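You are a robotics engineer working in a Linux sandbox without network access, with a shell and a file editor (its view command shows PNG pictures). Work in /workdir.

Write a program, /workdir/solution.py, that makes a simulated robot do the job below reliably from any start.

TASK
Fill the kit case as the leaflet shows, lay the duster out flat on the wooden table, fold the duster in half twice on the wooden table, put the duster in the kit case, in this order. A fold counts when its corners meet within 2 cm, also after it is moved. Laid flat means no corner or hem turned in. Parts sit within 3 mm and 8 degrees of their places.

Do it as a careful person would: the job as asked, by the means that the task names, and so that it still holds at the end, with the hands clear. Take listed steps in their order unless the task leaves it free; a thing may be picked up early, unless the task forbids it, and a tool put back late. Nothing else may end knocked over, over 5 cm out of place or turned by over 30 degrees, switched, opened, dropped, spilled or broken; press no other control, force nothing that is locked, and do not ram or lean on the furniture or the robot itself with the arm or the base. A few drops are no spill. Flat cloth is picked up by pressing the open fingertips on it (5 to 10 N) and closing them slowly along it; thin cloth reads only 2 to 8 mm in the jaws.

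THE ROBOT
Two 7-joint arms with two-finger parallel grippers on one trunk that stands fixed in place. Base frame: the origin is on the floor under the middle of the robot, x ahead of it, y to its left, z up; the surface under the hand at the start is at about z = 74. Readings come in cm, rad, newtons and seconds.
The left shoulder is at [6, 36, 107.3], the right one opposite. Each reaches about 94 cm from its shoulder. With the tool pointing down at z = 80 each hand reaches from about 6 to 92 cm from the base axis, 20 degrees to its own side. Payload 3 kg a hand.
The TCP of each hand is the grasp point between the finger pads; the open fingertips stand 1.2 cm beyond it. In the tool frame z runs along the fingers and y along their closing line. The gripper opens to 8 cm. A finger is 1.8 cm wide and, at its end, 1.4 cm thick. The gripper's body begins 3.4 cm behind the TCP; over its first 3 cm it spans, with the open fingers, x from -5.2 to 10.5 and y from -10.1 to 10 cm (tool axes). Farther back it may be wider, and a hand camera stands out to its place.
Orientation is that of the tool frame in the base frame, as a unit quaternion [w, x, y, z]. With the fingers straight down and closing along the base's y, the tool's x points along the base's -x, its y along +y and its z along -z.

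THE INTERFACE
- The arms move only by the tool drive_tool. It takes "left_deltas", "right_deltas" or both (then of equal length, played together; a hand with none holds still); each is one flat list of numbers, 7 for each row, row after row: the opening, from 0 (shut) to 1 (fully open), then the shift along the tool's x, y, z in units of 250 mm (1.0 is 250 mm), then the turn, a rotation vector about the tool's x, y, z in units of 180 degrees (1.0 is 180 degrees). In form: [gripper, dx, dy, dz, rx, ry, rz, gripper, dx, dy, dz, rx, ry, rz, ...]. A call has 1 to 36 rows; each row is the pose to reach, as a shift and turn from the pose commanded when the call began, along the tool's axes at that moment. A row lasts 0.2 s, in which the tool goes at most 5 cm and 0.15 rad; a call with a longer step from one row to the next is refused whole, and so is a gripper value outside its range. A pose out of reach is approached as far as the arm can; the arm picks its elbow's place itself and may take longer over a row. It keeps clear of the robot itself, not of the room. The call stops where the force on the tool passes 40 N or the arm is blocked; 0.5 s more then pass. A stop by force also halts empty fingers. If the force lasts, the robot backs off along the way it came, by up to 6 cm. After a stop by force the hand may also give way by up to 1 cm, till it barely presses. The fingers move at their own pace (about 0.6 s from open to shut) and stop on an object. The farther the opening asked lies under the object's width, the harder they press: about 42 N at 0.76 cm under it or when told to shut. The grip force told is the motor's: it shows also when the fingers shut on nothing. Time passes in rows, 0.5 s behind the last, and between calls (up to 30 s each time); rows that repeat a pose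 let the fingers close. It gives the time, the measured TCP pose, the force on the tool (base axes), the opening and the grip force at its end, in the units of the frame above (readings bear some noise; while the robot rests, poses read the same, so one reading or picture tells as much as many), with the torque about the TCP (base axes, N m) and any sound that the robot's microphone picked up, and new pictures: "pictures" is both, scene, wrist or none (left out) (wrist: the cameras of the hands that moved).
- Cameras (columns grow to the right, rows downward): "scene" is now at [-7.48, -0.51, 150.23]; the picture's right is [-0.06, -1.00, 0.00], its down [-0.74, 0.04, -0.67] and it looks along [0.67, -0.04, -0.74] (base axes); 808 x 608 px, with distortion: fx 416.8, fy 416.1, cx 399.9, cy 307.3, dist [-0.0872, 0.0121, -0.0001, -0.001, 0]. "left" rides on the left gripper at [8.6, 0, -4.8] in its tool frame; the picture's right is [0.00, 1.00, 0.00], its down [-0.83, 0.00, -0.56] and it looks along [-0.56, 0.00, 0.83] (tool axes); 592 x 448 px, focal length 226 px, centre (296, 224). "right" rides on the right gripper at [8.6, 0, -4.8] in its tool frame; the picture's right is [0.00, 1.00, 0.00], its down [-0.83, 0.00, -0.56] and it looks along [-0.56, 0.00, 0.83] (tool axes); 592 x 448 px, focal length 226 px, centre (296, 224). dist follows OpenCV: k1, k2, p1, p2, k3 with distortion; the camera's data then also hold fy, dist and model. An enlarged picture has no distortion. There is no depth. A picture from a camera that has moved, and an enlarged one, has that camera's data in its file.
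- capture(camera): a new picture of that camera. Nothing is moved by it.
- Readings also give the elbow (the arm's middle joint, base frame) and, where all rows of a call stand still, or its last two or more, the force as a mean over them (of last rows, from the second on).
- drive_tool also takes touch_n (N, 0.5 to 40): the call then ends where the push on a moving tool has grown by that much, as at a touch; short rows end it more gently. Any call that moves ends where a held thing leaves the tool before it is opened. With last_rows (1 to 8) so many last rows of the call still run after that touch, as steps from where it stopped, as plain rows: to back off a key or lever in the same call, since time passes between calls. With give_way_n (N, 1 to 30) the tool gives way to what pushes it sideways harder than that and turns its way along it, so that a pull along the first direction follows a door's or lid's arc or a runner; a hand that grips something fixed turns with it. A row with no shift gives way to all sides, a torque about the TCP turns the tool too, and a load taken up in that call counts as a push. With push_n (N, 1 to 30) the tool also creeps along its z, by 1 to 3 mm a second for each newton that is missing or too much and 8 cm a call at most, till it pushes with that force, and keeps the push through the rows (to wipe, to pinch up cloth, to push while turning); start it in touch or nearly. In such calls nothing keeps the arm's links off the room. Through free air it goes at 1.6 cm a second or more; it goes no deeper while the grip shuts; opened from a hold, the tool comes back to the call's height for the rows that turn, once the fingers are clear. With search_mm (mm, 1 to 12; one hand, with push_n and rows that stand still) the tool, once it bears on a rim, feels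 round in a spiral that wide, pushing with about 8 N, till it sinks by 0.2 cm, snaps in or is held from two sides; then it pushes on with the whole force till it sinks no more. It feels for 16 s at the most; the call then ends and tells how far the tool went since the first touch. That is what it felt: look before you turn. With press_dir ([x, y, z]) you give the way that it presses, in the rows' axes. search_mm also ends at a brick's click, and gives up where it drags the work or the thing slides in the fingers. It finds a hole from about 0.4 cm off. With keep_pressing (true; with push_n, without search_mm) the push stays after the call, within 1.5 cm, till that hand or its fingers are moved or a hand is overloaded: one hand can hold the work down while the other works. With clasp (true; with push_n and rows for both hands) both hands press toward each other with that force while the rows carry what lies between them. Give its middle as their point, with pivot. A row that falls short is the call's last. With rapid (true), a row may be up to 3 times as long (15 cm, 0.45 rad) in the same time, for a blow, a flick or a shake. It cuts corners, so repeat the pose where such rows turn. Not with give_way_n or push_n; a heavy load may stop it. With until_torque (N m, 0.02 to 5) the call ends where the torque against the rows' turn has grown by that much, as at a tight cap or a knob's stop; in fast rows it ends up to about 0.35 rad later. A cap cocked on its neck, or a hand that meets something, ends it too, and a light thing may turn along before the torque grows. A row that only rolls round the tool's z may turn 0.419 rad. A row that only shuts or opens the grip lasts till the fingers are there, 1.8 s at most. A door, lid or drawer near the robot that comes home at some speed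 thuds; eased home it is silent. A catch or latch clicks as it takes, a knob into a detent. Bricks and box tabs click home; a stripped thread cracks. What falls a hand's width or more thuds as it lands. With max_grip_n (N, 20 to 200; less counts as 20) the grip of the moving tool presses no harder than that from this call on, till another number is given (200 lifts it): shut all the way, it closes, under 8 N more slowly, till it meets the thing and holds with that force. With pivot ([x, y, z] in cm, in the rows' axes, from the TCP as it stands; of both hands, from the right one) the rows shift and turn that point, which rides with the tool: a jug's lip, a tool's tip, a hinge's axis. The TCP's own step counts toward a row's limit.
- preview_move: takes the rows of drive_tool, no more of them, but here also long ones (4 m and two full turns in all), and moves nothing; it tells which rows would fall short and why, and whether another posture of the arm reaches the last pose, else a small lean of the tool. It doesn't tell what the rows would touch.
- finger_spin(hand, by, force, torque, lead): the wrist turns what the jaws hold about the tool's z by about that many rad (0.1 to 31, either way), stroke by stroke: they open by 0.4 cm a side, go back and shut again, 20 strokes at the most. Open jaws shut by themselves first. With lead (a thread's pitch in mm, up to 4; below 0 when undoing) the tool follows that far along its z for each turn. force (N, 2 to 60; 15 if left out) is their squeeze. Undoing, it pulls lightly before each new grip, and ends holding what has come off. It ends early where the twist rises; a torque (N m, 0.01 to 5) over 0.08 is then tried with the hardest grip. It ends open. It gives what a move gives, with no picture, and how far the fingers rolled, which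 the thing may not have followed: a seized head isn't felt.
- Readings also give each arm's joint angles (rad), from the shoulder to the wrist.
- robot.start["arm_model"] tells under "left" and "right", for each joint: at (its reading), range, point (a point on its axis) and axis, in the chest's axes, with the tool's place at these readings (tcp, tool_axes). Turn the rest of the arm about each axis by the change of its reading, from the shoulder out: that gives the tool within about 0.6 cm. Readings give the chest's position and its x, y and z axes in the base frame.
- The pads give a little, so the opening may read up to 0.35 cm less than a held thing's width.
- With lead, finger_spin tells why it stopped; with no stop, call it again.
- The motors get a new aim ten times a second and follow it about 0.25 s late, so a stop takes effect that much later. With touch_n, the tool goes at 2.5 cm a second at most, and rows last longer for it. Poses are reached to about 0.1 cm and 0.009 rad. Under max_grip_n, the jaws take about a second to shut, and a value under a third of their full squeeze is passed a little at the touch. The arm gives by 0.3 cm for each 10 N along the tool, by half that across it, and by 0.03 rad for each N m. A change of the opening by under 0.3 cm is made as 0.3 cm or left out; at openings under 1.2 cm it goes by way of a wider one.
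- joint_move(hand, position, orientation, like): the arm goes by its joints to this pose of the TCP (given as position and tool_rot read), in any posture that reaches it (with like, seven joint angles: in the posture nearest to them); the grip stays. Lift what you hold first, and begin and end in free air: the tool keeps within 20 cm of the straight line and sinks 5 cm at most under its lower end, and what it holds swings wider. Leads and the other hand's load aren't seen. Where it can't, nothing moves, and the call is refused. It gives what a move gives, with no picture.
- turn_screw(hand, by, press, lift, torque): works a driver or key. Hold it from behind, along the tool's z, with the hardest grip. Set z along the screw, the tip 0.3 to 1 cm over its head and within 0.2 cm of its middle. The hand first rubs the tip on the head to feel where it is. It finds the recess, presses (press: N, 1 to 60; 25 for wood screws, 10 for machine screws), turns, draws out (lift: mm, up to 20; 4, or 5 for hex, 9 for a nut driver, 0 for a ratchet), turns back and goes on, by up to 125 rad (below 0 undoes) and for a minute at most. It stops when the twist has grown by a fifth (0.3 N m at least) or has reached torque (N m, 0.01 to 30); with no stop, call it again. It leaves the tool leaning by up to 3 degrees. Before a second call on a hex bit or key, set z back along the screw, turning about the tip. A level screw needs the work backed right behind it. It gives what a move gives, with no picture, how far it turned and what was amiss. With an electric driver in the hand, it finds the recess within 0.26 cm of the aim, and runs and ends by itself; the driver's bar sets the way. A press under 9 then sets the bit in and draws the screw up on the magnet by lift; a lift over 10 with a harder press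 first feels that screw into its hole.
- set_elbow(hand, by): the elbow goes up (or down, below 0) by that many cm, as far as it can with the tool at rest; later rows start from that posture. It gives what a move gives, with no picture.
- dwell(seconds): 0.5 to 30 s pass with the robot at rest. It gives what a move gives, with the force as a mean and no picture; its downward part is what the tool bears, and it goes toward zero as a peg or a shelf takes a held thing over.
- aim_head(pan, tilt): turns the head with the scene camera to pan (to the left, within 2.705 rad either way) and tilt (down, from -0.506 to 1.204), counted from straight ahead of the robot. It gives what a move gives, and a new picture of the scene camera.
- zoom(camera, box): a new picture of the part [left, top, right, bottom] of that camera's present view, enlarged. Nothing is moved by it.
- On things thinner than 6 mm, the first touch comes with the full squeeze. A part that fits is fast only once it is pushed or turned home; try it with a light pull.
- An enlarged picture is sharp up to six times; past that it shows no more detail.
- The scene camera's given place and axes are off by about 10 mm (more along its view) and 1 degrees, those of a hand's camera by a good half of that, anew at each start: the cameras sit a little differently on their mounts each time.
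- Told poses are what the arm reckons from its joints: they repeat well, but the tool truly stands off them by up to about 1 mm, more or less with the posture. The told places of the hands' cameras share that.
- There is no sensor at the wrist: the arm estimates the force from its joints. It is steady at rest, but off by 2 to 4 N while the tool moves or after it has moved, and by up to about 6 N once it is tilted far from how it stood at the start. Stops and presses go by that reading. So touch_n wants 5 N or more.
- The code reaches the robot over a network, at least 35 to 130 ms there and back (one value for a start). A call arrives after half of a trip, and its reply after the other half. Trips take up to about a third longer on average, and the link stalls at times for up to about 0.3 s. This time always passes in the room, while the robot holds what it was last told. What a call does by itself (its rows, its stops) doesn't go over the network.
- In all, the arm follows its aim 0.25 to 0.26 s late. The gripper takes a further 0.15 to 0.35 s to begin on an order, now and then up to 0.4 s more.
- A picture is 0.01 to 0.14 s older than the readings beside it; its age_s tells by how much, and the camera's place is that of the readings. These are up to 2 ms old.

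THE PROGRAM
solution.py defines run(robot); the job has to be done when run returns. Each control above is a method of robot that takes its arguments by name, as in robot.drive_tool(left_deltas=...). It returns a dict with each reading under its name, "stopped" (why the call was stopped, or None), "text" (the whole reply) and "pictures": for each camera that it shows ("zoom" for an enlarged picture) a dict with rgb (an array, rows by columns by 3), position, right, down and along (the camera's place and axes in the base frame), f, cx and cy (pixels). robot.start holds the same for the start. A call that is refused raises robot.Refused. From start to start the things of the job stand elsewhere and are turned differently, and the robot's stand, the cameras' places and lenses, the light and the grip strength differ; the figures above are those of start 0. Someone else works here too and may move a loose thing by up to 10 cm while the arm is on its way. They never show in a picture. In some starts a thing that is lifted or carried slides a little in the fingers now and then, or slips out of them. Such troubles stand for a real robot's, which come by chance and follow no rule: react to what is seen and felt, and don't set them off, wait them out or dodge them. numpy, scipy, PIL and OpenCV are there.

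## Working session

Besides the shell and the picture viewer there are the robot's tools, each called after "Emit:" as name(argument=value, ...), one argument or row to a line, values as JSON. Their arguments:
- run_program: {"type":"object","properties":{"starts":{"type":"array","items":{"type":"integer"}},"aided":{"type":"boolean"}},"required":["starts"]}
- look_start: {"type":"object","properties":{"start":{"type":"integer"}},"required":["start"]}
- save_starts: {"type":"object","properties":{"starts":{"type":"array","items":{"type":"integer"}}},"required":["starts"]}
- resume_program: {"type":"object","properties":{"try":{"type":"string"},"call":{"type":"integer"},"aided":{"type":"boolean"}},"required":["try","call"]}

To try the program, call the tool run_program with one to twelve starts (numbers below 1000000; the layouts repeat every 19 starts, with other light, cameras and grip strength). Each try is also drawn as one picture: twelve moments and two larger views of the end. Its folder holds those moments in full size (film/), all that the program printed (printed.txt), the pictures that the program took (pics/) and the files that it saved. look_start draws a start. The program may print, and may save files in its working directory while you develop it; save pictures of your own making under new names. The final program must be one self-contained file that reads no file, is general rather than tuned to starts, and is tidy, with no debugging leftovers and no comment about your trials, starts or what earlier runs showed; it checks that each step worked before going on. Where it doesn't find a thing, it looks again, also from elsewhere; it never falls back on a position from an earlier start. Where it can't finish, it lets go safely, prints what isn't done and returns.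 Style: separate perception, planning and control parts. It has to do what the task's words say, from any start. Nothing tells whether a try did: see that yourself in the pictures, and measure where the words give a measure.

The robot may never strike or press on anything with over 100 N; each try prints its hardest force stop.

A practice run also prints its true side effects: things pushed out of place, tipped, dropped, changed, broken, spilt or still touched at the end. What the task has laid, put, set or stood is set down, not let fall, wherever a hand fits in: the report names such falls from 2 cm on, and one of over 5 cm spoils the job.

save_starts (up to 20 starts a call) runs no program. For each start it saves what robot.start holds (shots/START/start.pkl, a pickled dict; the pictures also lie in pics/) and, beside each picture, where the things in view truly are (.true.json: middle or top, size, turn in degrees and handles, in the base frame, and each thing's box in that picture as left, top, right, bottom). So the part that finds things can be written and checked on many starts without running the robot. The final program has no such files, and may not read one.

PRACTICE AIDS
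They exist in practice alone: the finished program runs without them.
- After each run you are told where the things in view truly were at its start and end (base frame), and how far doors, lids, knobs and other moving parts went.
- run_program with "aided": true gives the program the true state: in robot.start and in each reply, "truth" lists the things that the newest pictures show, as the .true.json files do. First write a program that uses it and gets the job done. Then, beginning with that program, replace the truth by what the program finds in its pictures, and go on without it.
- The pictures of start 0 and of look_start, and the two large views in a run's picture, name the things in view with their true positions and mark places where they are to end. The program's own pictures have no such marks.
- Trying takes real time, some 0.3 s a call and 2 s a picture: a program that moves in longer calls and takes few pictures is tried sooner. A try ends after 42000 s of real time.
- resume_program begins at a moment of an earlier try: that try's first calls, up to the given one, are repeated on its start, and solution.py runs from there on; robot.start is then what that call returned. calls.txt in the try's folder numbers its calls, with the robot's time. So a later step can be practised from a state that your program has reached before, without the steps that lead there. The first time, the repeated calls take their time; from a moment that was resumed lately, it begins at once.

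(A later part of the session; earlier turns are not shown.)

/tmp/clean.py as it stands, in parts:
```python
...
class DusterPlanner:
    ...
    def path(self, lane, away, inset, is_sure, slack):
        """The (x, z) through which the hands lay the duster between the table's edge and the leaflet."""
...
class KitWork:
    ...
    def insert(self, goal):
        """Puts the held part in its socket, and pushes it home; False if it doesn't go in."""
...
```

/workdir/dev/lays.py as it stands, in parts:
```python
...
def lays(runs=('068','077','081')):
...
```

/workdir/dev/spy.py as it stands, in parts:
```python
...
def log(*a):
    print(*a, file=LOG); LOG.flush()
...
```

Emit:
run_program(
  starts=[267,269,271,272,273,275,277,279,281,282,283,284],
  aided=true,
)

```text
start 267: the program ran to its end; ended at 2524 s after 1389 calls; force stops 0; side effects: none; picture: runs/086_start267/film.png
truly, at the start (base frame, cm): contact fluid bottle middle [61.5, -61.2, 78.3], turned -57.0 degrees; swab tube middle [52.5, -67.8, 78.3], turned -130.0 degrees; polish tin middle [45.0, -66.7, 76.8], turned 165.0 degrees; dust brush middle [52.0, -62.2, 77.8], turned -112.0 degrees; cleaning cartridge middle [63.4, -66.7, 77.3], turned -12.0 degrees; duster middle [62.5, 19.4, 76.2], its own corners [[62.4, 13.8, 74.1], [51.6, 16.0, 74.1], [65.2, 17.0, 79.5], [71.6, 14.5, 74.1]], 21% lying open; wooden table top [70.0, -16.5, 74.0], turned 90.0 degrees; kit case top [50.7, -44.0, 74.4], turned 90.0 degrees
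truly, at the end (base frame, cm): contact fluid bottle middle [66.4, -35.9, 79.7], turned -28.0 degrees; swab tube middle [66.4, -40.1, 79.7], turned 50.0 degrees; polish tin middle [66.5, -44.4, 78.2], turned -15.0 degrees; dust brush middle [66.5, -48.7, 79.2], turned 38.0 degrees; cleaning cartridge middle [66.5, -52.6, 78.7], turned -180.0 degrees; duster middle [47.4, 6.5, 75.8], its own corners [[60.2, 3.2, 74.1], [31.7, 11.2, 73.5], [52.5, 5.5, 75.9], [53.0, 6.6, 75.7]], 29% lying open; wooden table top [70.0, -16.5, 74.0], turned 90.0 degrees; kit case top [50.9, -44.2, 74.4], turned 90.0 degrees
Not done: folding the duster and putting it in the case (time).

start 269: the program ran to its end; ended at 2555 s after 1342 calls; force stops 0; side effects: none; picture: runs/086_start269/film.png
truly, at the start (base frame, cm): contact fluid bottle middle [63.5, -51.6, 78.3], turned -150.0 degrees; swab tube middle [58.4, -43.5, 78.3], turned -45.0 degrees; polish tin middle [91.9, -31.8, 76.8], turned -74.0 degrees; dust brush middle [57.0, -50.0, 77.8], turned -62.0 degrees; cleaning cartridge middle [48.5, -53.0, 77.3], turned 149.0 degrees; duster middle [61.0, 26.1, 76.1], its own corners [[58.7, 19.7, 74.1], [49.6, 27.2, 74.1], [65.3, 23.2, 79.4], [67.6, 18.2, 74.1]], 22% lying open; wooden table top [75.0, -1.5, 74.0], turned 90.0 degrees; kit case top [55.7, -29.0, 74.4], turned 90.0 degrees; leaflet middle [91.2, -0.6, 87.3], turned -102.0 degrees; kit case middle [60.0, -29.0, 76.0], turned -90.0 degrees
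truly, at the end (base frame, cm): contact fluid bottle middle [71.6, -21.0, 79.7], turned -60.0 degrees; swab tube middle [71.6, -25.1, 79.7], turned 17.0 degrees; polish tin middle [71.6, -29.4, 78.2], turned -15.0 degrees; dust brush middle [71.7, -33.6, 79.2], turned 118.0 degrees; cleaning cartridge middle [71.7, -37.6, 78.7], turned 1.0 degrees; duster middle [56.4, 6.0, 74.4], its own corners [[70.4, 22.5, 75.7], [40.8, 21.7, 74.1], [41.0, -11.4, 74.1], [71.4, -9.3, 74.1]], 90% lying open; wooden table top [75.0, -1.5, 74.0], turned 90.0 degrees; kit case top [56.1, -29.2, 74.4], turned 90.0 degrees; leaflet middle [91.2, -0.6, 87.3], turned -102.0 degrees; kit case middle [60.4, -29.2, 76.0], turned -90.0 degrees
Not done: folding the duster and putting it in the case (time).

start 271: the program ran to its end; ended at 2518 s after 1386 calls; force stops 0; side effects: none; picture: runs/086_start271/film.png
truly, at the start (base frame, cm): contact fluid bottle middle [42.9, -75.0, 78.3], turned 29.0 degrees; swab tube middle [37.5, -67.2, 78.3], turned -101.0 degrees; polish tin middle [79.7, -67.6, 76.8], turned -94.0 degrees; dust brush middle [48.9, -69.4, 77.8], turned -101.0 degrees; cleaning cartridge middle [69.4, -71.5, 77.3], turned -70.0 degrees; duster middle [59.5, 15.6, 76.4], its own corners [[56.2, 10.4, 74.1], [48.2, 18.0, 74.1], [62.5, 12.9, 80.1], [63.0, 8.5, 74.1]], 20% lying open; wooden table top [65.0, -21.5, 74.0], turned 90.0 degrees; kit case top [45.7, -49.0, 74.4], turned 90.0 degrees; kit case middle [50.0, -49.0, 76.0], turned -90.0 degrees
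truly, at the end (base frame, cm): contact fluid bottle middle [61.1, -40.7, 79.7], turned 148.0 degrees; swab tube middle [61.0, -44.8, 79.7], turned 49.0 degrees; polish tin middle [61.1, -49.2, 78.2], turned 56.0 degrees; dust brush middle [61.1, -53.5, 79.2], turned 79.0 degrees; cleaning cartridge middle [61.2, -57.4, 78.7], turned 180.0 degrees; duster middle [47.7, -0.8, 74.4], its own corners [[62.9, -18.6, 74.4], [58.7, 13.5, 74.1], [32.6, 16.2, 74.3], [34.6, -15.2, 74.1]], 87% lying open; wooden table top [65.0, -21.5, 74.0], turned 90.0 degrees; kit case top [45.6, -49.0, 74.4], turned 90.0 degrees; grey supply plug middle [51.0, 45.9, 74.6], turned -180.0 degrees; grey supply plug middle [61.0, 43.9, 74.6], turned -180.0 degrees; kit case middle [49.9, -49.0, 76.0], turned -90.0 degrees
Not done: folding the duster and putting it in the case (time).

start 272: the program ran to its end; ended at 2512 s after 1400 calls; force stops 0; side effects: none; picture: runs/086_start272/film.png
truly, at the start (base frame, cm): contact fluid bottle middle [81.4, -53.9, 78.3], turned -150.0 degrees; swab tube middle [53.0, -52.8, 78.3], turned 63.0 degrees; polish tin middle [65.0, -51.6, 76.8], turned -90.0 degrees; dust brush middle [59.8, -44.9, 77.8], turned -106.0 degrees; cleaning cartridge middle [81.1, -42.0, 77.3], turned 61.0 degrees; duster middle [69.1, 32.7, 76.3], its own corners [[65.5, 28.7, 74.4], [57.0, 29.9, 74.6], [72.0, 30.8, 79.5], [80.8, 29.2, 74.1]], 22% lying open; wooden table top [75.0, -1.5, 74.0], turned 90.0 degrees; kit case top [55.7, -29.0, 74.4], turned 90.0 degrees; kit case middle [60.0, -29.0, 76.0], turned -90.0 degrees; leaflet middle [92.5, -11.2, 87.3], turned -92.0 degrees
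truly, at the end (base frame, cm): contact fluid bottle middle [71.2, -20.6, 79.7], turned -90.0 degrees; swab tube middle [71.2, -24.8, 79.7], turned -117.0 degrees; polish tin middle [71.3, -29.1, 78.2], turned 60.0 degrees; dust brush middle [71.2, -33.4, 79.2], turned -76.0 degrees; cleaning cartridge middle [71.3, -37.3, 78.7], turned -180.0 degrees; duster middle [55.3, -28.2, 74.8], its own corners [[48.5, -19.9, 75.7], [48.4, -20.8, 75.6], [47.6, -19.9, 74.5], [47.7, -20.2, 74.7]], 26% lying open; wooden table top [75.0, -1.5, 74.0], turned 90.0 degrees; kit case top [55.7, -28.9, 74.4], turned 90.0 degrees; kit case middle [60.0, -28.9, 76.0], turned -90.0 degrees; leaflet middle [92.5, -11.2, 87.3], turned -92.0 degrees
Not done: folding the duster and putting it in the case (time).

start 273: the program ran to its end; ended at 2575 s after 1505 calls; force stops 1, the hardest at 40 N; side effects: none; picture: runs/086_start273/film.png
truly, at the start (base frame, cm): contact fluid bottle middle [87.7, -38.9, 78.3], turned 146.0 degrees; swab tube middle [84.2, -49.3, 78.3], turned 1.0 degrees; polish tin middle [84.4, -56.4, 76.8], turned 124.0 degrees; dust brush middle [65.5, -50.2, 77.8], turned -85.0 degrees; cleaning cartridge middle [68.4, -58.9, 77.3], turned -150.0 degrees; duster middle [76.7, 29.6, 76.1], its own corners [[73.7, 25.3, 74.1], [65.6, 32.1, 74.1], [76.0, 27.0, 79.3], [83.0, 17.9, 74.1]], 24% lying open; wooden table top [80.0, -6.5, 74.0], turned 90.0 degrees; kit case top [60.7, -34.0, 74.4], turned 90.0 degrees; kit case middle [65.0, -34.0, 76.0], turned -90.0 degrees
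truly, at the end (base frame, cm): contact fluid bottle middle [76.1, -26.1, 79.7], turned 147.0 degrees; swab tube middle [76.2, -30.2, 79.7], turned 121.0 degrees; polish tin middle [76.2, -34.5, 78.2], turned -85.0 degrees; dust brush middle [76.1, -38.7, 79.2], turned -55.0 degrees; cleaning cartridge middle [76.2, -42.6, 78.7], turned 1.0 degrees; duster middle [56.2, 7.2, 74.5], its own corners [[50.4, 17.0, 74.1], [50.4, 16.5, 74.3], [50.4, 17.0, 75.1], [50.2, 15.6, 75.3]], 27% lying open; wooden table top [80.0, -6.5, 74.0], turned 90.0 degrees; kit case top [60.6, -34.2, 74.4], turned 90.0 degrees; kit case middle [64.9, -34.2, 76.0], turned -90.0 degrees
Not done: folding the duster and putting it in the case (time).

start 275: the program ran to its end; ended at 2527 s after 1431 calls; force stops 0; side effects: none; picture: runs/086_start275/film.png
truly, at the start (base frame, cm): contact fluid bottle middle [84.0, -58.7, 78.3], turned 156.0 degrees; swab tube middle [80.0, -47.0, 78.3], turned -41.0 degrees; polish tin middle [80.8, -40.2, 76.8], turned -7.0 degrees; dust brush middle [71.0, -48.4, 77.8], turned -66.0 degrees; cleaning cartridge middle [54.0, -55.4, 77.3], turned 122.0 degrees; duster middle [62.0, 27.8, 76.2], its own corners [[60.0, 21.7, 74.1], [50.9, 27.5, 74.5], [62.5, 25.3, 80.5], [67.3, 19.5, 74.1]], 22% lying open; wooden table top [75.0, -6.5, 74.0], turned 90.0 degrees; kit case top [55.7, -34.0, 74.4], turned 90.0 degrees
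truly, at the end (base frame, cm): contact fluid bottle middle [71.3, -26.0, 79.7], turned -143.0 degrees; swab tube middle [71.4, -30.1, 79.7], turned 20.0 degrees; polish tin middle [71.2, -34.5, 78.2], turned 23.0 degrees; dust brush middle [71.3, -38.6, 79.2], turned -66.0 degrees; cleaning cartridge middle [71.4, -42.6, 78.7], turned 180.0 degrees; duster middle [59.4, 5.5, 74.2], its own corners [[76.0, -11.2, 74.6], [75.5, 20.8, 75.5], [42.9, 22.5, 74.9], [43.7, -10.9, 74.7]], 94% lying open; wooden table top [75.0, -6.5, 74.0], turned 90.0 degrees; kit case top [55.8, -34.2, 74.4], turned 90.0 degrees; leaflet middle [96.8, -19.4, 87.3], turned -94.0 degrees; kit case middle [60.1, -34.2, 76.0], turned -90.0 degrees
Not done: folding the duster and putting it in the case (time).

start 277: the program ran to its end; ended at 2545 s after 1409 calls; force stops 2, the hardest at 41 N; side effects: none; picture: runs/086_start277/film.png
truly, at the start (base frame, cm): contact fluid bottle middle [50.0, -56.3, 78.3], turned -64.0 degrees; swab tube middle [40.6, -53.7, 78.3], turned 161.0 degrees; polish tin middle [63.2, -63.5, 76.8], turned -124.0 degrees; dust brush middle [66.8, -57.5, 77.8], turned -114.0 degrees; cleaning cartridge middle [79.5, -50.5, 77.3], turned -37.0 degrees; duster middle [67.7, 25.0, 76.2], its own corners [[64.9, 20.2, 74.1], [55.4, 24.3, 74.1], [70.9, 22.7, 79.2], [75.3, 18.9, 74.1]], 23% lying open; wooden table top [70.0, -11.5, 74.0], turned 90.0 degrees; kit case top [50.7, -39.0, 74.4], turned 90.0 degrees; kit case middle [55.0, -39.0, 76.0], turned -90.0 degrees
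truly, at the end (base frame, cm): contact fluid bottle middle [66.3, -31.2, 79.7], turned -5.0 degrees; swab tube middle [66.2, -35.4, 79.7], turned 159.0 degrees; polish tin middle [66.1, -39.8, 78.2], turned 24.0 degrees; dust brush middle [65.9, -43.9, 79.2], turned 32.0 degrees; cleaning cartridge middle [65.9, -47.7, 78.7], turned -1.0 degrees; duster middle [61.8, 7.2, 74.6], its own corners [[51.4, 16.3, 74.1], [42.9, -3.8, 74.2], [74.9, -10.5, 74.5], [71.6, 15.7, 75.3]], 72% lying open; wooden table top [70.0, -11.5, 74.0], turned 90.0 degrees; kit case top [50.6, -39.0, 74.4], turned 88.0 degrees; leaflet middle [88.3, -10.4, 87.3], turned -82.0 degrees; kit case middle [54.9, -39.1, 76.0], turned -92.0 degrees; grey supply plug middle [66.0, 53.9, 74.6], turned -180.0 degrees
Not done: folding the duster and putting it in the case (time).

start 279: the program ran to its end; ended at 2625 s after 1515 calls; force stops 1, the hardest at 59 N; side effects: none; picture: runs/086_start279/film.png
truly, at the start (base frame, cm): contact fluid bottle middle [56.4, -69.9, 78.3], turned -35.0 degrees; swab tube middle [41.7, -74.0, 78.3], turned 39.0 degrees; polish tin middle [66.4, -69.8, 76.8], turned 5.0 degrees; dust brush middle [45.2, -65.8, 77.8], turned -61.0 degrees; cleaning cartridge middle [70.7, -58.3, 77.3], turned -166.0 degrees; duster middle [56.8, 15.5, 76.3], its own corners [[53.4, 10.6, 74.1], [46.2, 12.2, 74.1], [60.5, 14.7, 79.9], [65.8, 11.9, 74.1]], 20% lying open; wooden table top [65.0, -21.5, 74.0], turned 90.0 degrees; kit case top [45.7, -49.0, 74.4], turned 90.0 degrees; kit case middle [50.0, -49.0, 76.0], turned -90.0 degrees
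truly, at the end (base frame, cm): contact fluid bottle middle [61.3, -40.6, 79.7], turned -4.0 degrees; swab tube middle [61.3, -44.9, 79.7], turned -141.0 degrees; polish tin middle [61.3, -49.1, 78.2], turned 155.0 degrees; dust brush middle [61.3, -53.5, 79.2], turned -30.0 degrees; cleaning cartridge middle [61.4, -57.4, 78.8], turned 180.0 degrees; duster middle [45.4, -48.2, 74.9], its own corners [[37.8, -40.3, 75.8], [38.6, -40.3, 76.2], [38.3, -40.3, 76.4], [37.6, -40.6, 75.2]], 27% lying open; wooden table top [65.0, -21.5, 74.0], turned 90.0 degrees; kit case top [45.8, -49.0, 74.4], turned 90.0 degrees; kit case middle [50.1, -49.0, 76.0], turned -90.0 degrees; grey supply plug middle [51.0, 45.9, 74.6], turned -180.0 degrees; red phono plug middle [46.0, 59.0, 74.6], turned -180.0 degrees
Not done: folding the duster and putting it in the case (time).

start 281: the program ran to its end; ended at 2534 s after 1359 calls; force stops 12, the hardest at 79 N; side effects: none; picture: runs/086_start281/film.png
truly, at the start (base frame, cm): contact fluid bottle middle [69.9, -41.8, 78.3], turned 125.0 degrees; swab tube middle [64.2, -39.6, 78.3], turned 54.0 degrees; polish tin middle [51.5, -57.0, 76.8], turned -15.0 degrees; dust brush middle [43.1, -51.0, 77.8], turned -65.0 degrees; cleaning cartridge middle [33.4, -51.1, 77.3], turned -24.0 degrees; duster middle [54.4, 27.2, 76.1], its own corners [[51.0, 23.1, 74.1], [42.4, 29.6, 74.1], [59.0, 24.9, 78.6], [62.6, 19.3, 74.1]], 23% lying open; wooden table top [60.0, -6.5, 74.0], turned 90.0 degrees; kit case top [40.7, -34.0, 74.4], turned 90.0 degrees; leaflet middle [75.6, -5.7, 87.3], turned -80.0 degrees; kit case middle [45.0, -34.0, 76.0], turned -90.0 degrees
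truly, at the end (base frame, cm): contact fluid bottle middle [56.2, -26.0, 79.7], turned 95.0 degrees; swab tube middle [56.2, -30.0, 79.7], turned 84.0 degrees; polish tin middle [56.2, -34.4, 78.2], turned 165.0 degrees; dust brush middle [56.2, -38.5, 79.2], turned -36.0 degrees; cleaning cartridge middle [56.3, -42.5, 78.7], turned 0.0 degrees; duster middle [46.8, 6.6, 74.6], its own corners [[27.9, -7.1, 74.4], [38.7, 16.9, 74.3], [63.3, 18.9, 74.1], [60.4, -9.6, 74.9]], 77% lying open; wooden table top [60.0, -6.5, 74.0], turned 90.0 degrees; kit case top [40.8, -34.1, 74.4], turned 90.0 degrees; leaflet middle [75.6, -5.7, 87.3], turned -80.0 degrees; kit case middle [45.1, -34.1, 76.0], turned -90.0 degrees
Not done: folding the duster and putting it in the case (time).

start 282: the program ran to its end; ended at 2513 s after 1351 calls; force stops 1, the hardest at 40 N; side effects: none; picture: runs/086_start282/film.png
truly, at the start (base frame, cm): contact fluid bottle middle [83.6, -40.5, 78.3], turned -100.0 degrees; swab tube middle [46.1, -43.6, 78.3], turned 40.0 degrees; polish tin middle [54.3, -47.1, 76.8], turned 168.0 degrees; dust brush middle [68.1, -48.1, 77.8], turned -103.0 degrees; cleaning cartridge middle [74.4, -47.0, 77.3], turned 115.0 degrees; duster middle [71.9, 30.1, 76.1], its own corners [[67.4, 23.7, 74.1], [60.6, 33.3, 74.2], [73.3, 26.1, 78.4], [75.6, 23.8, 74.1]], 22% lying open; wooden table top [75.0, -1.5, 74.0], turned 90.0 degrees; kit case top [55.7, -29.0, 74.4], turned 90.0 degrees; kit case middle [60.0, -29.0, 76.0], turned -90.0 degrees
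truly, at the end (base frame, cm): contact fluid bottle middle [71.2, -20.7, 79.7], turned -70.0 degrees; swab tube middle [71.2, -24.9, 79.7], turned 47.0 degrees; polish tin middle [71.3, -29.2, 78.2], turned -12.0 degrees; dust brush middle [71.2, -33.5, 79.2], turned 76.0 degrees; cleaning cartridge middle [71.3, -37.3, 78.7], turned -1.0 degrees; duster middle [54.7, -1.3, 74.9], its own corners [[50.3, 18.9, 74.1], [45.8, -10.7, 75.0], [71.7, -6.6, 74.1], [52.5, -6.8, 78.6]], 41% lying open; wooden table top [75.0, -1.5, 74.0], turned 90.0 degrees; kit case top [55.7, -29.0, 74.4], turned 90.0 degrees; leaflet middle [92.0, -13.4, 87.3], turned -87.0 degrees; kit case middle [60.0, -29.0, 76.0], turned -90.0 degrees
Not done: folding the duster and putting it in the case (time).

start 283: the program ran to its end; ended at 2528 s after 1366 calls; force stops 4, the hardest at 70 N; side effects: none; picture: runs/086_start283/film.png
truly, at the start (base frame, cm): contact fluid bottle middle [73.6, -58.9, 78.3], turned -154.0 degrees; swab tube middle [33.0, -59.4, 78.3], turned 47.0 degrees; polish tin middle [33.5, -68.2, 76.8], turned 140.0 degrees; dust brush middle [49.1, -58.5, 77.8], turned -70.0 degrees; cleaning cartridge middle [65.1, -61.2, 77.3], turned -3.0 degrees; duster middle [48.2, 10.9, 76.3], its own corners [[45.2, 5.5, 74.1], [37.6, 14.9, 74.1], [50.2, 7.6, 79.2], [53.1, 1.0, 74.5]], 20% lying open; wooden table top [60.0, -16.5, 74.0], turned 90.0 degrees; kit case top [40.7, -44.0, 74.4], turned 90.0 degrees; kit case middle [45.0, -44.0, 76.0], turned -90.0 degrees; leaflet middle [78.8, -23.6, 87.3], turned -99.0 degrees
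truly, at the end (base frame, cm): contact fluid bottle middle [56.3, -36.1, 79.7], turned -127.0 degrees; swab tube middle [56.2, -40.1, 79.7], turned 76.0 degrees; polish tin middle [56.2, -44.5, 78.2], turned -41.0 degrees; dust brush middle [56.0, -48.8, 79.2], turned -71.0 degrees; cleaning cartridge middle [56.1, -52.8, 78.7], turned -1.0 degrees; duster middle [45.0, -0.4, 74.3], its own corners [[62.1, 14.9, 75.3], [32.9, 14.2, 76.1], [27.9, -16.6, 74.1], [60.8, -16.1, 75.0]], 92% lying open; wooden table top [60.0, -16.5, 74.0], turned 90.0 degrees; kit case top [40.7, -44.0, 74.4], turned 89.0 degrees; leaflet middle [78.8, -23.6, 87.3], turned -99.0 degrees; kit case middle [44.9, -44.1, 76.0], turned -91.0 degrees; grey supply plug middle [56.0, 48.9, 74.6], turned -180.0 degrees
Not done: folding the duster and putting it in the case (time).

start 284: the program ran to its end; ended at 2530 s after 1391 calls; force stops 1, the hardest at 40 N; side effects: none; picture: runs/086_start284/film.png
truly, at the start (base frame, cm): contact fluid bottle middle [49.8, -52.6, 78.3], turned 2.0 degrees; swab tube middle [55.3, -47.7, 78.3], turned -1.0 degrees; polish tin middle [65.5, -45.5, 76.8], turned -148.0 degrees; dust brush middle [71.5, -51.6, 77.8], turned -113.0 degrees; cleaning cartridge middle [43.4, -51.3, 77.3], turned 74.0 degrees; duster middle [71.9, 35.1, 76.4], its own corners [[70.0, 30.2, 74.4], [61.2, 33.1, 74.1], [71.1, 33.9, 79.6], [83.7, 32.9, 74.1]], 21% lying open; wooden table top [75.0, -1.5, 74.0], turned 90.0 degrees; kit case top [55.7, -29.0, 74.4], turned 90.0 degrees; kit case middle [60.0, -29.0, 76.0], turned -90.0 degrees; leaflet middle [91.1, -15.2, 87.3], turned -100.0 degrees
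truly, at the end (base frame, cm): contact fluid bottle middle [71.3, -20.8, 79.7], turned 93.0 degrees; swab tube middle [71.3, -24.9, 79.7], turned 150.0 degrees; polish tin middle [71.3, -29.3, 78.2], turned -147.0 degrees; dust brush middle [71.3, -33.6, 79.2], turned 67.0 degrees; cleaning cartridge middle [71.3, -37.4, 78.7], turned 0.0 degrees; duster middle [58.4, 1.2, 75.0], its own corners [[77.2, -9.3, 74.1], [55.8, -0.6, 78.0], [49.4, 21.9, 74.3], [49.1, -9.8, 75.1]], 47% lying open; wooden table top [75.0, -1.5, 74.0], turned 90.0 degrees; kit case top [55.8, -29.0, 74.4], turned 90.0 degrees; kit case middle [60.1, -29.0, 76.0], turned -90.0 degrees; leaflet middle [91.1, -15.2, 87.3], turned -100.0 degrees
Not done: folding the duster and putting it in the case (time).
```

```bash
cd /workdir; python3 dev/seq.py 086
```

```text
267: iiii TAKEFAIL i 214@295 D318 t373 t363 a1032 s1074/0.5 F550{1.0} g0.86 g0.08 F552{1.1} sc0.24 G280{1.1} g1.21 G277{1.4} sc0.42 T275{1.7} g2.16 FALSE@722 282@736 D162 D190 D227 D414 t356 a359 a372 D400 t259 D368 t222 D361 t431 t385 a488 a275 D369 t403 t382 a419 f406 a293 D396 t599 t674 a826 a966 NP a692 a687 t942 s1070/2.1 s1083/1.9 a1056/2.2 s1096/2.1 s1094/2.1 a1018 NP a885 a583 D407 t435 a487 D342 t467 a952 CF
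269: ii INSFAIL iii 224@473 D451 t281 D459 t271 D350 t492 t708 f682 a931 a928 f900 a979 s1060/1.2 s1082/0.5 F557{2.7} 557@1053 D254 t334 a473 t461 a611 t842 a908 s992 s992 f876 a796 f767 a825 s963 s990 a829 f749 a398 D335 t376 a365 D441 t451 a937 s1073/0.9 s1090/0.9 f990 a453 CF a223 D447 t417 t473 a451 D372 t450 a965 s1032 s1055 f1012
271: iiiii 201@315 D400 t268 D474 t272 D381 t262 D446 t589 f583 a804 NP a514 D519 t692 t981 s1089/0.4 F539{2.9} 540@938 D382 t350 t426 a524 t519 a529 t1005 s1094/0.3 F554{1.1} g0.0 g0.48 F553{1.1} sc0.26 G283{1.8} g1.59 G286{2.8} sc0.41 T277{2.8} g3.16 FALSE@1511 284@1523 D193 D334 t471 a896 a983 s1079/1.4 s1096/1.5 a1053 s1107/0.6 F558{1.0} g0.0 g0.0 F559{0.9} sc0.22 G280{2.2} g1.55 G283{2.9} sc0.41 T273{3.0} g3.23 FALSE@2115 280@2128 D185 D333 t411 t426 t373 D294 D417 t555 a849
272: INSFAIL iiiii 234@298 D501 t520 f468 f468 f443 f443 D372 t464 a1007 s1090/0.4 F560{2.7} 560@628 D427 t447 a495 t470 a955 s1062/1.0 s1093/0.5 F558{0.6} g0.12 g0.54 F559{0.6} sc0.27 G287{1.3} g0.72 G282{1.4} sc0.44 T277{1.5} g2.19 FALSE@1124 284@1137 D153 D152 D193 D500 t286 D337 D519 t440 CF a241 D350 t598 a1060/0.8 s1094/0.4 F555{1.6} g0.06 g1.51 F555{1.8} sc0.24 G281{2.2} g2.29 280@1796 D208 D370 t289 D369 t316 D443 t480 a966 s1025 s1080/0.7 a1055 s1101/0.4 F551{0.5} g0.0 g0.12 F552{0.5} sc0.24 G281{1.1} g1.4 G281{1.8} sc0.44 T273{1.6} g2.1 FALSE@2501
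273: iiiii 252@258 D404 t489 a794 t964 s1047 s1065/1.3 a1027 s1092/0.7 s1104/0.2 F554{0.5} g0.52 g0.08 F559{0.5} sc0.24 G287{0.9} g0.89 G273{0.9} sc0.42 T273{1.1} g1.37 TRUE@785 280@797 CF D208 D212 D345 t459 a482 t603 a995 s1076/0.6 s1092/0.4 F555{0.5} g0.35 g0.42 F556{0.6} sc0.24 G288{1.7} g1.48 G273{2.3} sc0.54 G258{2.8} sc0.42 T269{2.6} g2.92 FALSE@1388 276@1402 D273 t468 a358 a655 f487 t842 f793 a810 f713 f713 t903 f873 a839 t965 s1017 s1016 f974 a943 f866 a888 f801 a943 s1063/1.6 s1085/1.3 f969 a1030 s1089/1.1 s1094/1.3 f1052 a1018 s1076/0.9 s1102/0.5 F555{1.3} g0.06 g0.54 F557{1.1} sc0.26 G279{1.9} g2.04
275: iiiii 222@322 D420 t328 a325 a512 f489 a885 a694 a682 a877 a1035 s1096/0.3 F556{0.6} g0.7 g0.25 F555{1.3} sc0.25 G281{1.7} g1.77 G277{2.7} sc0.47 T272{1.9} g2.28 FALSE@1027 279@1039 D238 t186 D175 D140 D169 D189 D242 t357 a814 a1031 s1087/0.4 F549{1.6} g0.51 g1.53 F553{1.8} sc0.25 G281{1.5} g1.3 G276{2.3} sc0.47 T272{1.9} g2.0 TRUE@1712 279@1724 D282 t748 a972 s1016 s1022 f919 a951 s982 s1004 f959 a521 a938 s1025 s1021 a1004 s1063/1.0 s1097/0.9 f1010 a844 f732 f732 t1001 s1057/1.9 s1079/1.0 f1032
277: iiiii 242@280 D376 t433 t451 f442 CF a379 a841 f813 a629 t1007 s1083/0.5 F547{0.7} g0.81 g0.22 F548{0.8} sc0.23 G278{1.4} g1.32 G278{1.9} sc0.41 T274{1.8} g2.28 FALSE@882 281@894 D207 D208 D259 D334 D221 D328 t448 t424 a1031 s1059/1.3 s1081/0.5 F550{0.5} g0.06 g0.48 F549{0.4} sc0.23 G277{1.6} g1.51 G275{2.5} sc0.43 T286{2.3} g2.92 FALSE@1536 292@1548 D287 t423 a489 a280 D443 t365 a762 CF a176 D246 D275 t337 f335 a826 a1034 s1062/0.9 s1076/0.7 a604 f583 a834 NP a536 D477 t235 D344 t549
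279: iiiii 219@241 D325 t542 a861 a772 t1065/1.0 s1108/0.5 F553{2.9} g0.29 g0.08 F556{3.0} sc0.26 G295{3.7} 296@635 D150 D230 D186 D388 t483 a894 a1042 a999 s1084/1.8 s1093/1.7 NP a936 a1024 s1087/0.4 F556{0.7} g0.0 g0.81 F556{0.7} sc0.24 G281{0.9} g1.61 G280{1.5} sc0.43 T274{0.8} g1.42 TRUE@1383 281@1395 D146 D129 D140 D246 D334 t342 a441 f441 a801 a490 f388 f388 a511 D341 t273 D336 t539 a862 a979 a981 s1080/1.1 s1094/0.9 a1054 s1109/0.5 F560{0.8} g0.0 g1.0 F560{1.1} sc0.26 G284{1.9} g1.71 G287{1.5} sc0.42 T278{1.4} g1.95 TRUE@2616
281: iiiii 240@247 D354 t407 t401 a584 t834 a1058/1.3 s1096/1.5 s1102/1.4 f1036 a632 a606 t743 D323 t316 a611 f581 a630 t897 a953 s979 s972 f943 a788 t986 s1055 s1071/1.7 f1019 a979 s979 f953 a938 s995 s1085/0.7 f1052 a1046 s1097/0.3 F529{4.7} 530@1673 D379 t243 D391 t599 t746 a868 t958 a937 s1088/1.0 s1095/0.6 f1045 CF a386 f383 a582 NP a404 D439 t402 a720 t814
282: i TAKEFAIL iiii 241@320 D492 t635 t726 a778 a615 D461 t166 D481 t284 D374 t475 f397 a760 a612 D414 t395 a428 a407 D423 t454 a874 f839 a456 a832 NP a761 D391 t372 CF a265 D315 t252 D322 t370 a907 s976 s997 f908 a457 a931 s943 a980 s1009 s1010 f989 a744 D409 t348 a323 t319 D416 t592 a954 s1023 s1030 f922 a436
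283: iiiii 220@314 D483 t746 a1022 a1032 s1085/0.6 s1102/0.4 F538{3.5} 538@638 D376 t487 t469 a358 t346 D367 t332 t335 a718 a860 NP a720 a1079/0.8 s1093/0.7 s1109/1.0 NP a924 a1079/1.2 s1104/0.7 s1110/0.2 F556{1.6} g0.0 g1.35 F556{1.7} sc0.27 F548{1.3} F550{1.7} sc0.27 G281{1.5} g0.0 G282{2.0} sc0.42 T274{1.3} g1.32 TRUE@1751 281@1764 D222 t209 D184 D421 t407 a924 a980 s995 s1008 NP a822 a815 a578 D317 t497 a1039 s1088/1.5 s1090/1.4
284: iiiii 223@301 D444 t469 t524 D322 t469 a627 a953 NP a836 t882 a1003 s1068/1.6 s1084/1.1 a1051 s1086/1.3 s1096/1.4 a1058/1.2 s1098/0.3 F554{1.3} g0.72 g0.99 F555{2.0} sc0.28 G272{7.4} 272@1102 D251 D442 t350 a569 f500 a304 D397 t523 a928 f895 a841 f807 f808 a911 s990 s1020 f910 a451 a422 a484 D238 t508 a965 a998 f873 f872 NP a729 D395 t667 t742 a941 a698 t937 s1013 s1034 a920 f873
```

```bash
cd /workdir; cat dev/lays.py; cat > dev/trans.py <<'EOF'
import glob,re,sys,numpy as np, collections
# transitions between looks that end in a decision (after fetch and smoothing)
for run in sys.argv[1:]:
    T=collections.defaultdict(list); dur=collections.defaultdict(list)
    for d in glob.glob(f'runs/{run}_start*'):
        L=[(m[2],float(m[3]),int(m[4])) for l in open(d+'/log.txt') for m in [re.match(r'LOOK (\d+) (\S+) t (\S+) .* area (\d+) short',l)] if m]
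        for a,b in zip(L,L[1:]): dur[b[0]].append(b[1]-a[1])
        M=[x for x in L if x[0] not in('fetch','smooth')]
        for a,b in zip(M,M[1:]):
            if b[0] in('toward','away','drag'):
                k='kite' if a[0]=='drag' and b[0]!='drag' else b[0]
                T[k,int(np.digitize(a[2],[300,400,480,600,750,900]))].append(b[2])
    print(run,{k:(len(v),round(np.mean(v)),round(sum(v))) for k,v in dur.items()})
    for k in sorted(T): v=np.array(T[k]); print(f"  {k[0]:7}{['<300','300','400','480','600','750','900'][k[1]]:5} n {len(v):3} mean {v.mean():4.0f} >600 {np.mean(v>600):.2f} >750 {np.mean(v>750):.2f} >900 {np.mean(v>900):.2f}")
EOF
python3 dev/trans.py 085 086
```

```text
import glob,re,sys,numpy as np
def lays(runs=('068','077','081')):
    R=[]
    for d in sorted(sum((glob.glob(f'runs/{r}_*') for r in runs),[])):
        cur=None; look=None; pos={}; prev=None
        for l in open(d+'/log.txt'):
            m=re.match(r'LOOK (\d+) (\S+) t (\S+) .* area (\d+) short (\S+) \((\[\[.*\]\])',l)
            if m:
                look=dict(n=int(m[1]),tag=m[2],t=float(m[3]),area=int(m[4]),short=float(m[5]),c=np.array(eval(m[6])))
                if cur and 'after' not in cur: cur['after']=look
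                if cur and look['tag'] in('away','toward','smooth'): cur['final']=look
                if look['tag'] not in ('away','toward','smooth','fetch'): cur=None
            elif l.startswith('LAY'):
                w=l.split(); prev=cur; cur=dict(d=d[5:],way=w[1],turn=int(w[3]),before=look,pinch={},prev=prev,width={}); R.append(cur)
            elif l.lstrip().startswith('#'):
                for h,v in re.findall(r' ([lr]) \[([^\]]*)\]',l): pos[h]=np.array(v.split(),float)
                if cur and "'touch_n': 6" in l and 'span' not in cur and len(pos)==2: cur['span']=np.linalg.norm(pos['l']-pos['r'])
            elif l.startswith('PINCH') and cur and 'after' not in cur:
                for h,v in re.findall(r"'(l|r)\w+': ([\d.]+)",l): cur['pinch'][h]=pos[h]; cur['width'][h]=float(v)
    R=[r for r in R if 'after' in r and 'span' in r and len(r['pinch'])==2]
    for r in R:
        c=r['before']['c']; D={h:np.linalg.norm(c[:,:2]-p[:2],axis=1) for h,p in r['pinch'].items()}
        r['off']=sorted(D[h].min() for h in D); r['k']=[int(D[h].argmin()) for h in 'lr']; r['gap']=np.linalg.norm(r['pinch']['l']-r['pinch']['r'])
    return R
if __name__=='__main__':
    R=lays(); print(len(R))
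    def show(name,S):
        if S: a=np.array([r['final']['area'] for r in S]); b=np.array([r['before']['area'] for r in S]); print(f"{name:34s} n={len(S):3d} before {b.mean():4.0f} after {a.mean():4.0f} P>900 {np.mean(a>900):.2f} P>1060 {np.mean(a>1060):.2f} flat {np.mean([r['final']['area']>1060 and r['final']['short']<.75 for r in S]):.2f}")
    for lo,hi in ((0,480),(480,700),(700,900),(900,1040),(1040,1200)):
        for name,f in (('far',lambda r:r['way']=='away' and abs(r['turn'])<45),('side',lambda r:r['way']=='away' and abs(r['turn'])>=45),('toward',lambda r:r['way']=='toward')):
            show(f'{lo}-{hi} {name}',[r for r in R if lo<r['before']['area']<=hi and f(r) and r['before']['tag']!='drag'])
    print()
    for lo,hi in ((0,22),(22,25),(25,27),(27,28),(28,29),(29,30),(30,31),(31,34),(34,50)):
        for way in ('away','toward'): show(f'span {lo}-{hi} {way}',[r for r in R if lo<r['span']<=hi and r['way']==way and r['before']['tag']!='drag'])
085 {'drag': (98, 35, 3411), 'toward': (111, 42, 4675), 'away': (158, 51, 8022), 'smooth': (122, 25, 3070), 'fetch': (42, 17, 714), 'fold2': (67, 26, 1736), 'stow': (42, 48, 2036), 'stowed': (19, 53, 1007), 'unfold': (31, 19, 594)}
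  away   300   n  17 mean  619 >600 0.53 >750 0.41 >900 0.12
  away   400   n  19 mean  587 >600 0.37 >750 0.26 >900 0.11
  away   480   n  20 mean  746 >600 0.70 >750 0.70 >900 0.30
  away   600   n  19 mean  894 >600 0.95 >750 0.84 >900 0.58
  away   750   n  32 mean  876 >600 0.91 >750 0.84 >900 0.56
  away   900   n  51 mean  936 >600 0.90 >750 0.84 >900 0.78
  drag   <300  n  70 mean  312 >600 0.00 >750 0.00 >900 0.00
  drag   300   n   1 mean  300 >600 0.00 >750 0.00 >900 0.00
  drag   400   n   6 mean  374 >600 0.00 >750 0.00 >900 0.00
  drag   480   n  16 mean  334 >600 0.00 >750 0.00 >900 0.00
  drag   600   n   2 mean  438 >600 0.00 >750 0.00 >900 0.00
  drag   750   n   2 mean  437 >600 0.00 >750 0.00 >900 0.00
  drag   900   n   1 mean  441 >600 0.00 >750 0.00 >900 0.00
  kite   <300  n  18 mean  401 >600 0.11 >750 0.00 >900 0.00
  kite   300   n  26 mean  441 >600 0.19 >750 0.00 >900 0.00
  kite   400   n  23 mean  473 >600 0.22 >750 0.09 >900 0.00
  kite   480   n   6 mean  483 >600 0.17 >750 0.17 >900 0.00
  toward 300   n  10 mean  505 >600 0.30 >750 0.10 >900 0.00
  toward 400   n   9 mean  587 >600 0.33 >750 0.11 >900 0.11
  toward 480   n   5 mean  642 >600 0.40 >750 0.40 >900 0.20
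  toward 600   n   6 mean  850 >600 1.00 >750 0.67 >900 0.50
  toward 750   n   7 mean  889 >600 1.00 >750 1.00 >900 0.29
  toward 900   n   1 mean  937 >600 1.00 >750 1.00 >900 1.00
086 {'drag': (114, 35, 4035), 'toward': (125, 44, 5441), 'fetch': (58, 17, 968), 'away': (175, 50, 8689), 'smooth': (103, 25, 2625), 'fold2': (43, 42, 1809), 'unfold': (20, 20, 405), 'stow': (33, 49, 1615), 'stowed': (14, 52, 734)}
  away   300   n  23 mean  569 >600 0.39 >750 0.26 >900 0.09
  away   400   n  32 mean  641 >600 0.50 >750 0.41 >900 0.25
  away   480   n  20 mean  755 >600 0.70 >750 0.70 >900 0.35
  away   600   n  17 mean  855 >600 1.00 >750 0.76 >900 0.41
  away   750   n  32 mean  771 >600 0.75 >750 0.59 >900 0.41
  away   900   n  51 mean  869 >600 0.88 >750 0.76 >900 0.59
  drag   <300  n  81 mean  311 >600 0.00 >750 0.00 >900 0.00
  drag   300   n  10 mean  383 >600 0.00 >750 0.00 >900 0.00
  drag   400   n   3 mean  411 >600 0.00 >750 0.00 >900 0.00
  drag   480   n  14 mean  368 >600 0.00 >750 0.00 >900 0.00
  drag   600   n   5 mean  400 >600 0.00 >750 0.00 >900 0.00
  drag   750   n   1 mean  391 >600 0.00 >750 0.00 >900 0.00
  kite   <300  n   9 mean  397 >600 0.11 >750 0.00 >900 0.00
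  kite   300   n  40 mean  426 >600 0.03 >750 0.00 >900 0.00
  kite   400   n  26 mean  388 >600 0.00 >750 0.00 >900 0.00
  kite   480   n   7 mean  515 >600 0.43 >750 0.00 >900 0.00
  toward 300   n   5 mean  358 >600 0.00 >750 0.00 >900 0.00
  toward 400   n  10 mean  430 >600 0.00 >750 0.00 >900 0.00
  toward 480   n   9 mean  670 >600 0.67 >750 0.22 >900 0.11
  toward 600   n  11 mean  861 >600 1.00 >750 0.73 >900 0.36
  toward 750   n   8 mean  966 >600 1.00 >750 1.00 >900 0.88
```

```bash
cd /workdir; cat > dev/t_drop.py <<'EOF'
import sys; sys.path.insert(0,'dev')
from lays import *
import cv2
R=lays(('085','086'))
S=[r for r in R if r['before']['area']>780 and r['way']=='away']
bad=[r for r in S if r['after']['area']<r['before']['area']-170]
print(len(S),len(bad))
for r in bad: print(r['d'],r['before']['n'],r['before']['area'],'->',r['after']['area'],'turn',r['turn'],'gap %.1f span %.1f'%(r['gap'],r['span']),'off',np.round(r['off'],1),r['k'],r['width'])
ims=[]
for r in bad[int(sys.argv[1]):int(sys.argv[1])+12]:
    for w in('before','after'):
        f=glob.glob(f"runs/{r['d']}/top_{r[w]['n']:02d}_*")[0]; im=cv2.resize(cv2.imread(f),(320,320),interpolation=cv2.INTER_AREA); cv2.putText(im,f"{r['d'][-3:]}/{r[w]['n']}",(3,315),0,.45,(255,255,255),1); ims.append(im)
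while len(ims)%6: ims.append(ims[0]*0)
cv2.imwrite('v/a.png',np.vstack([np.hstack(ims[k:k+6]) for k in range(0,len(ims),6)]))
EOF
python3 dev/t_drop.py 8
```

```text
108 2
086_start281 50 1045 -> 386 turn 81 gap 28.0 span 32.2 off [2.  2.7] [2, 3] {'r': 0.2, 'l': 0.29}
086_start282 44 989 -> 744 turn 74 gap 25.3 span 26.5 off [3.6 5.1] [3, 2] {'l': 0.34, 'r': 0.28}Traceback (most recent call last):
  File "/workdir/dev/t_drop.py", line 14, in <module>
    cv2.imwrite('v/a.png',np.vstack([np.hstack(ims[k:k+6]) for k in range(0,len(ims),6)]))
                          ~~~~~~~~~^^^^^^^^^^^^^^^^^^^^^^^^^^^^^^^^^^^^^^^^^^^^^^^^^^^^^^
    return _nx.concatenate(arrs, 0, dtype=dtype, casting=casting)
           ~~~~~~~~~~~~~~~^^^^^^^^^^^^^^^^^^^^^^^^^^^^^^^^^^^^^^^
ValueError: need at least one array to concatenate
```

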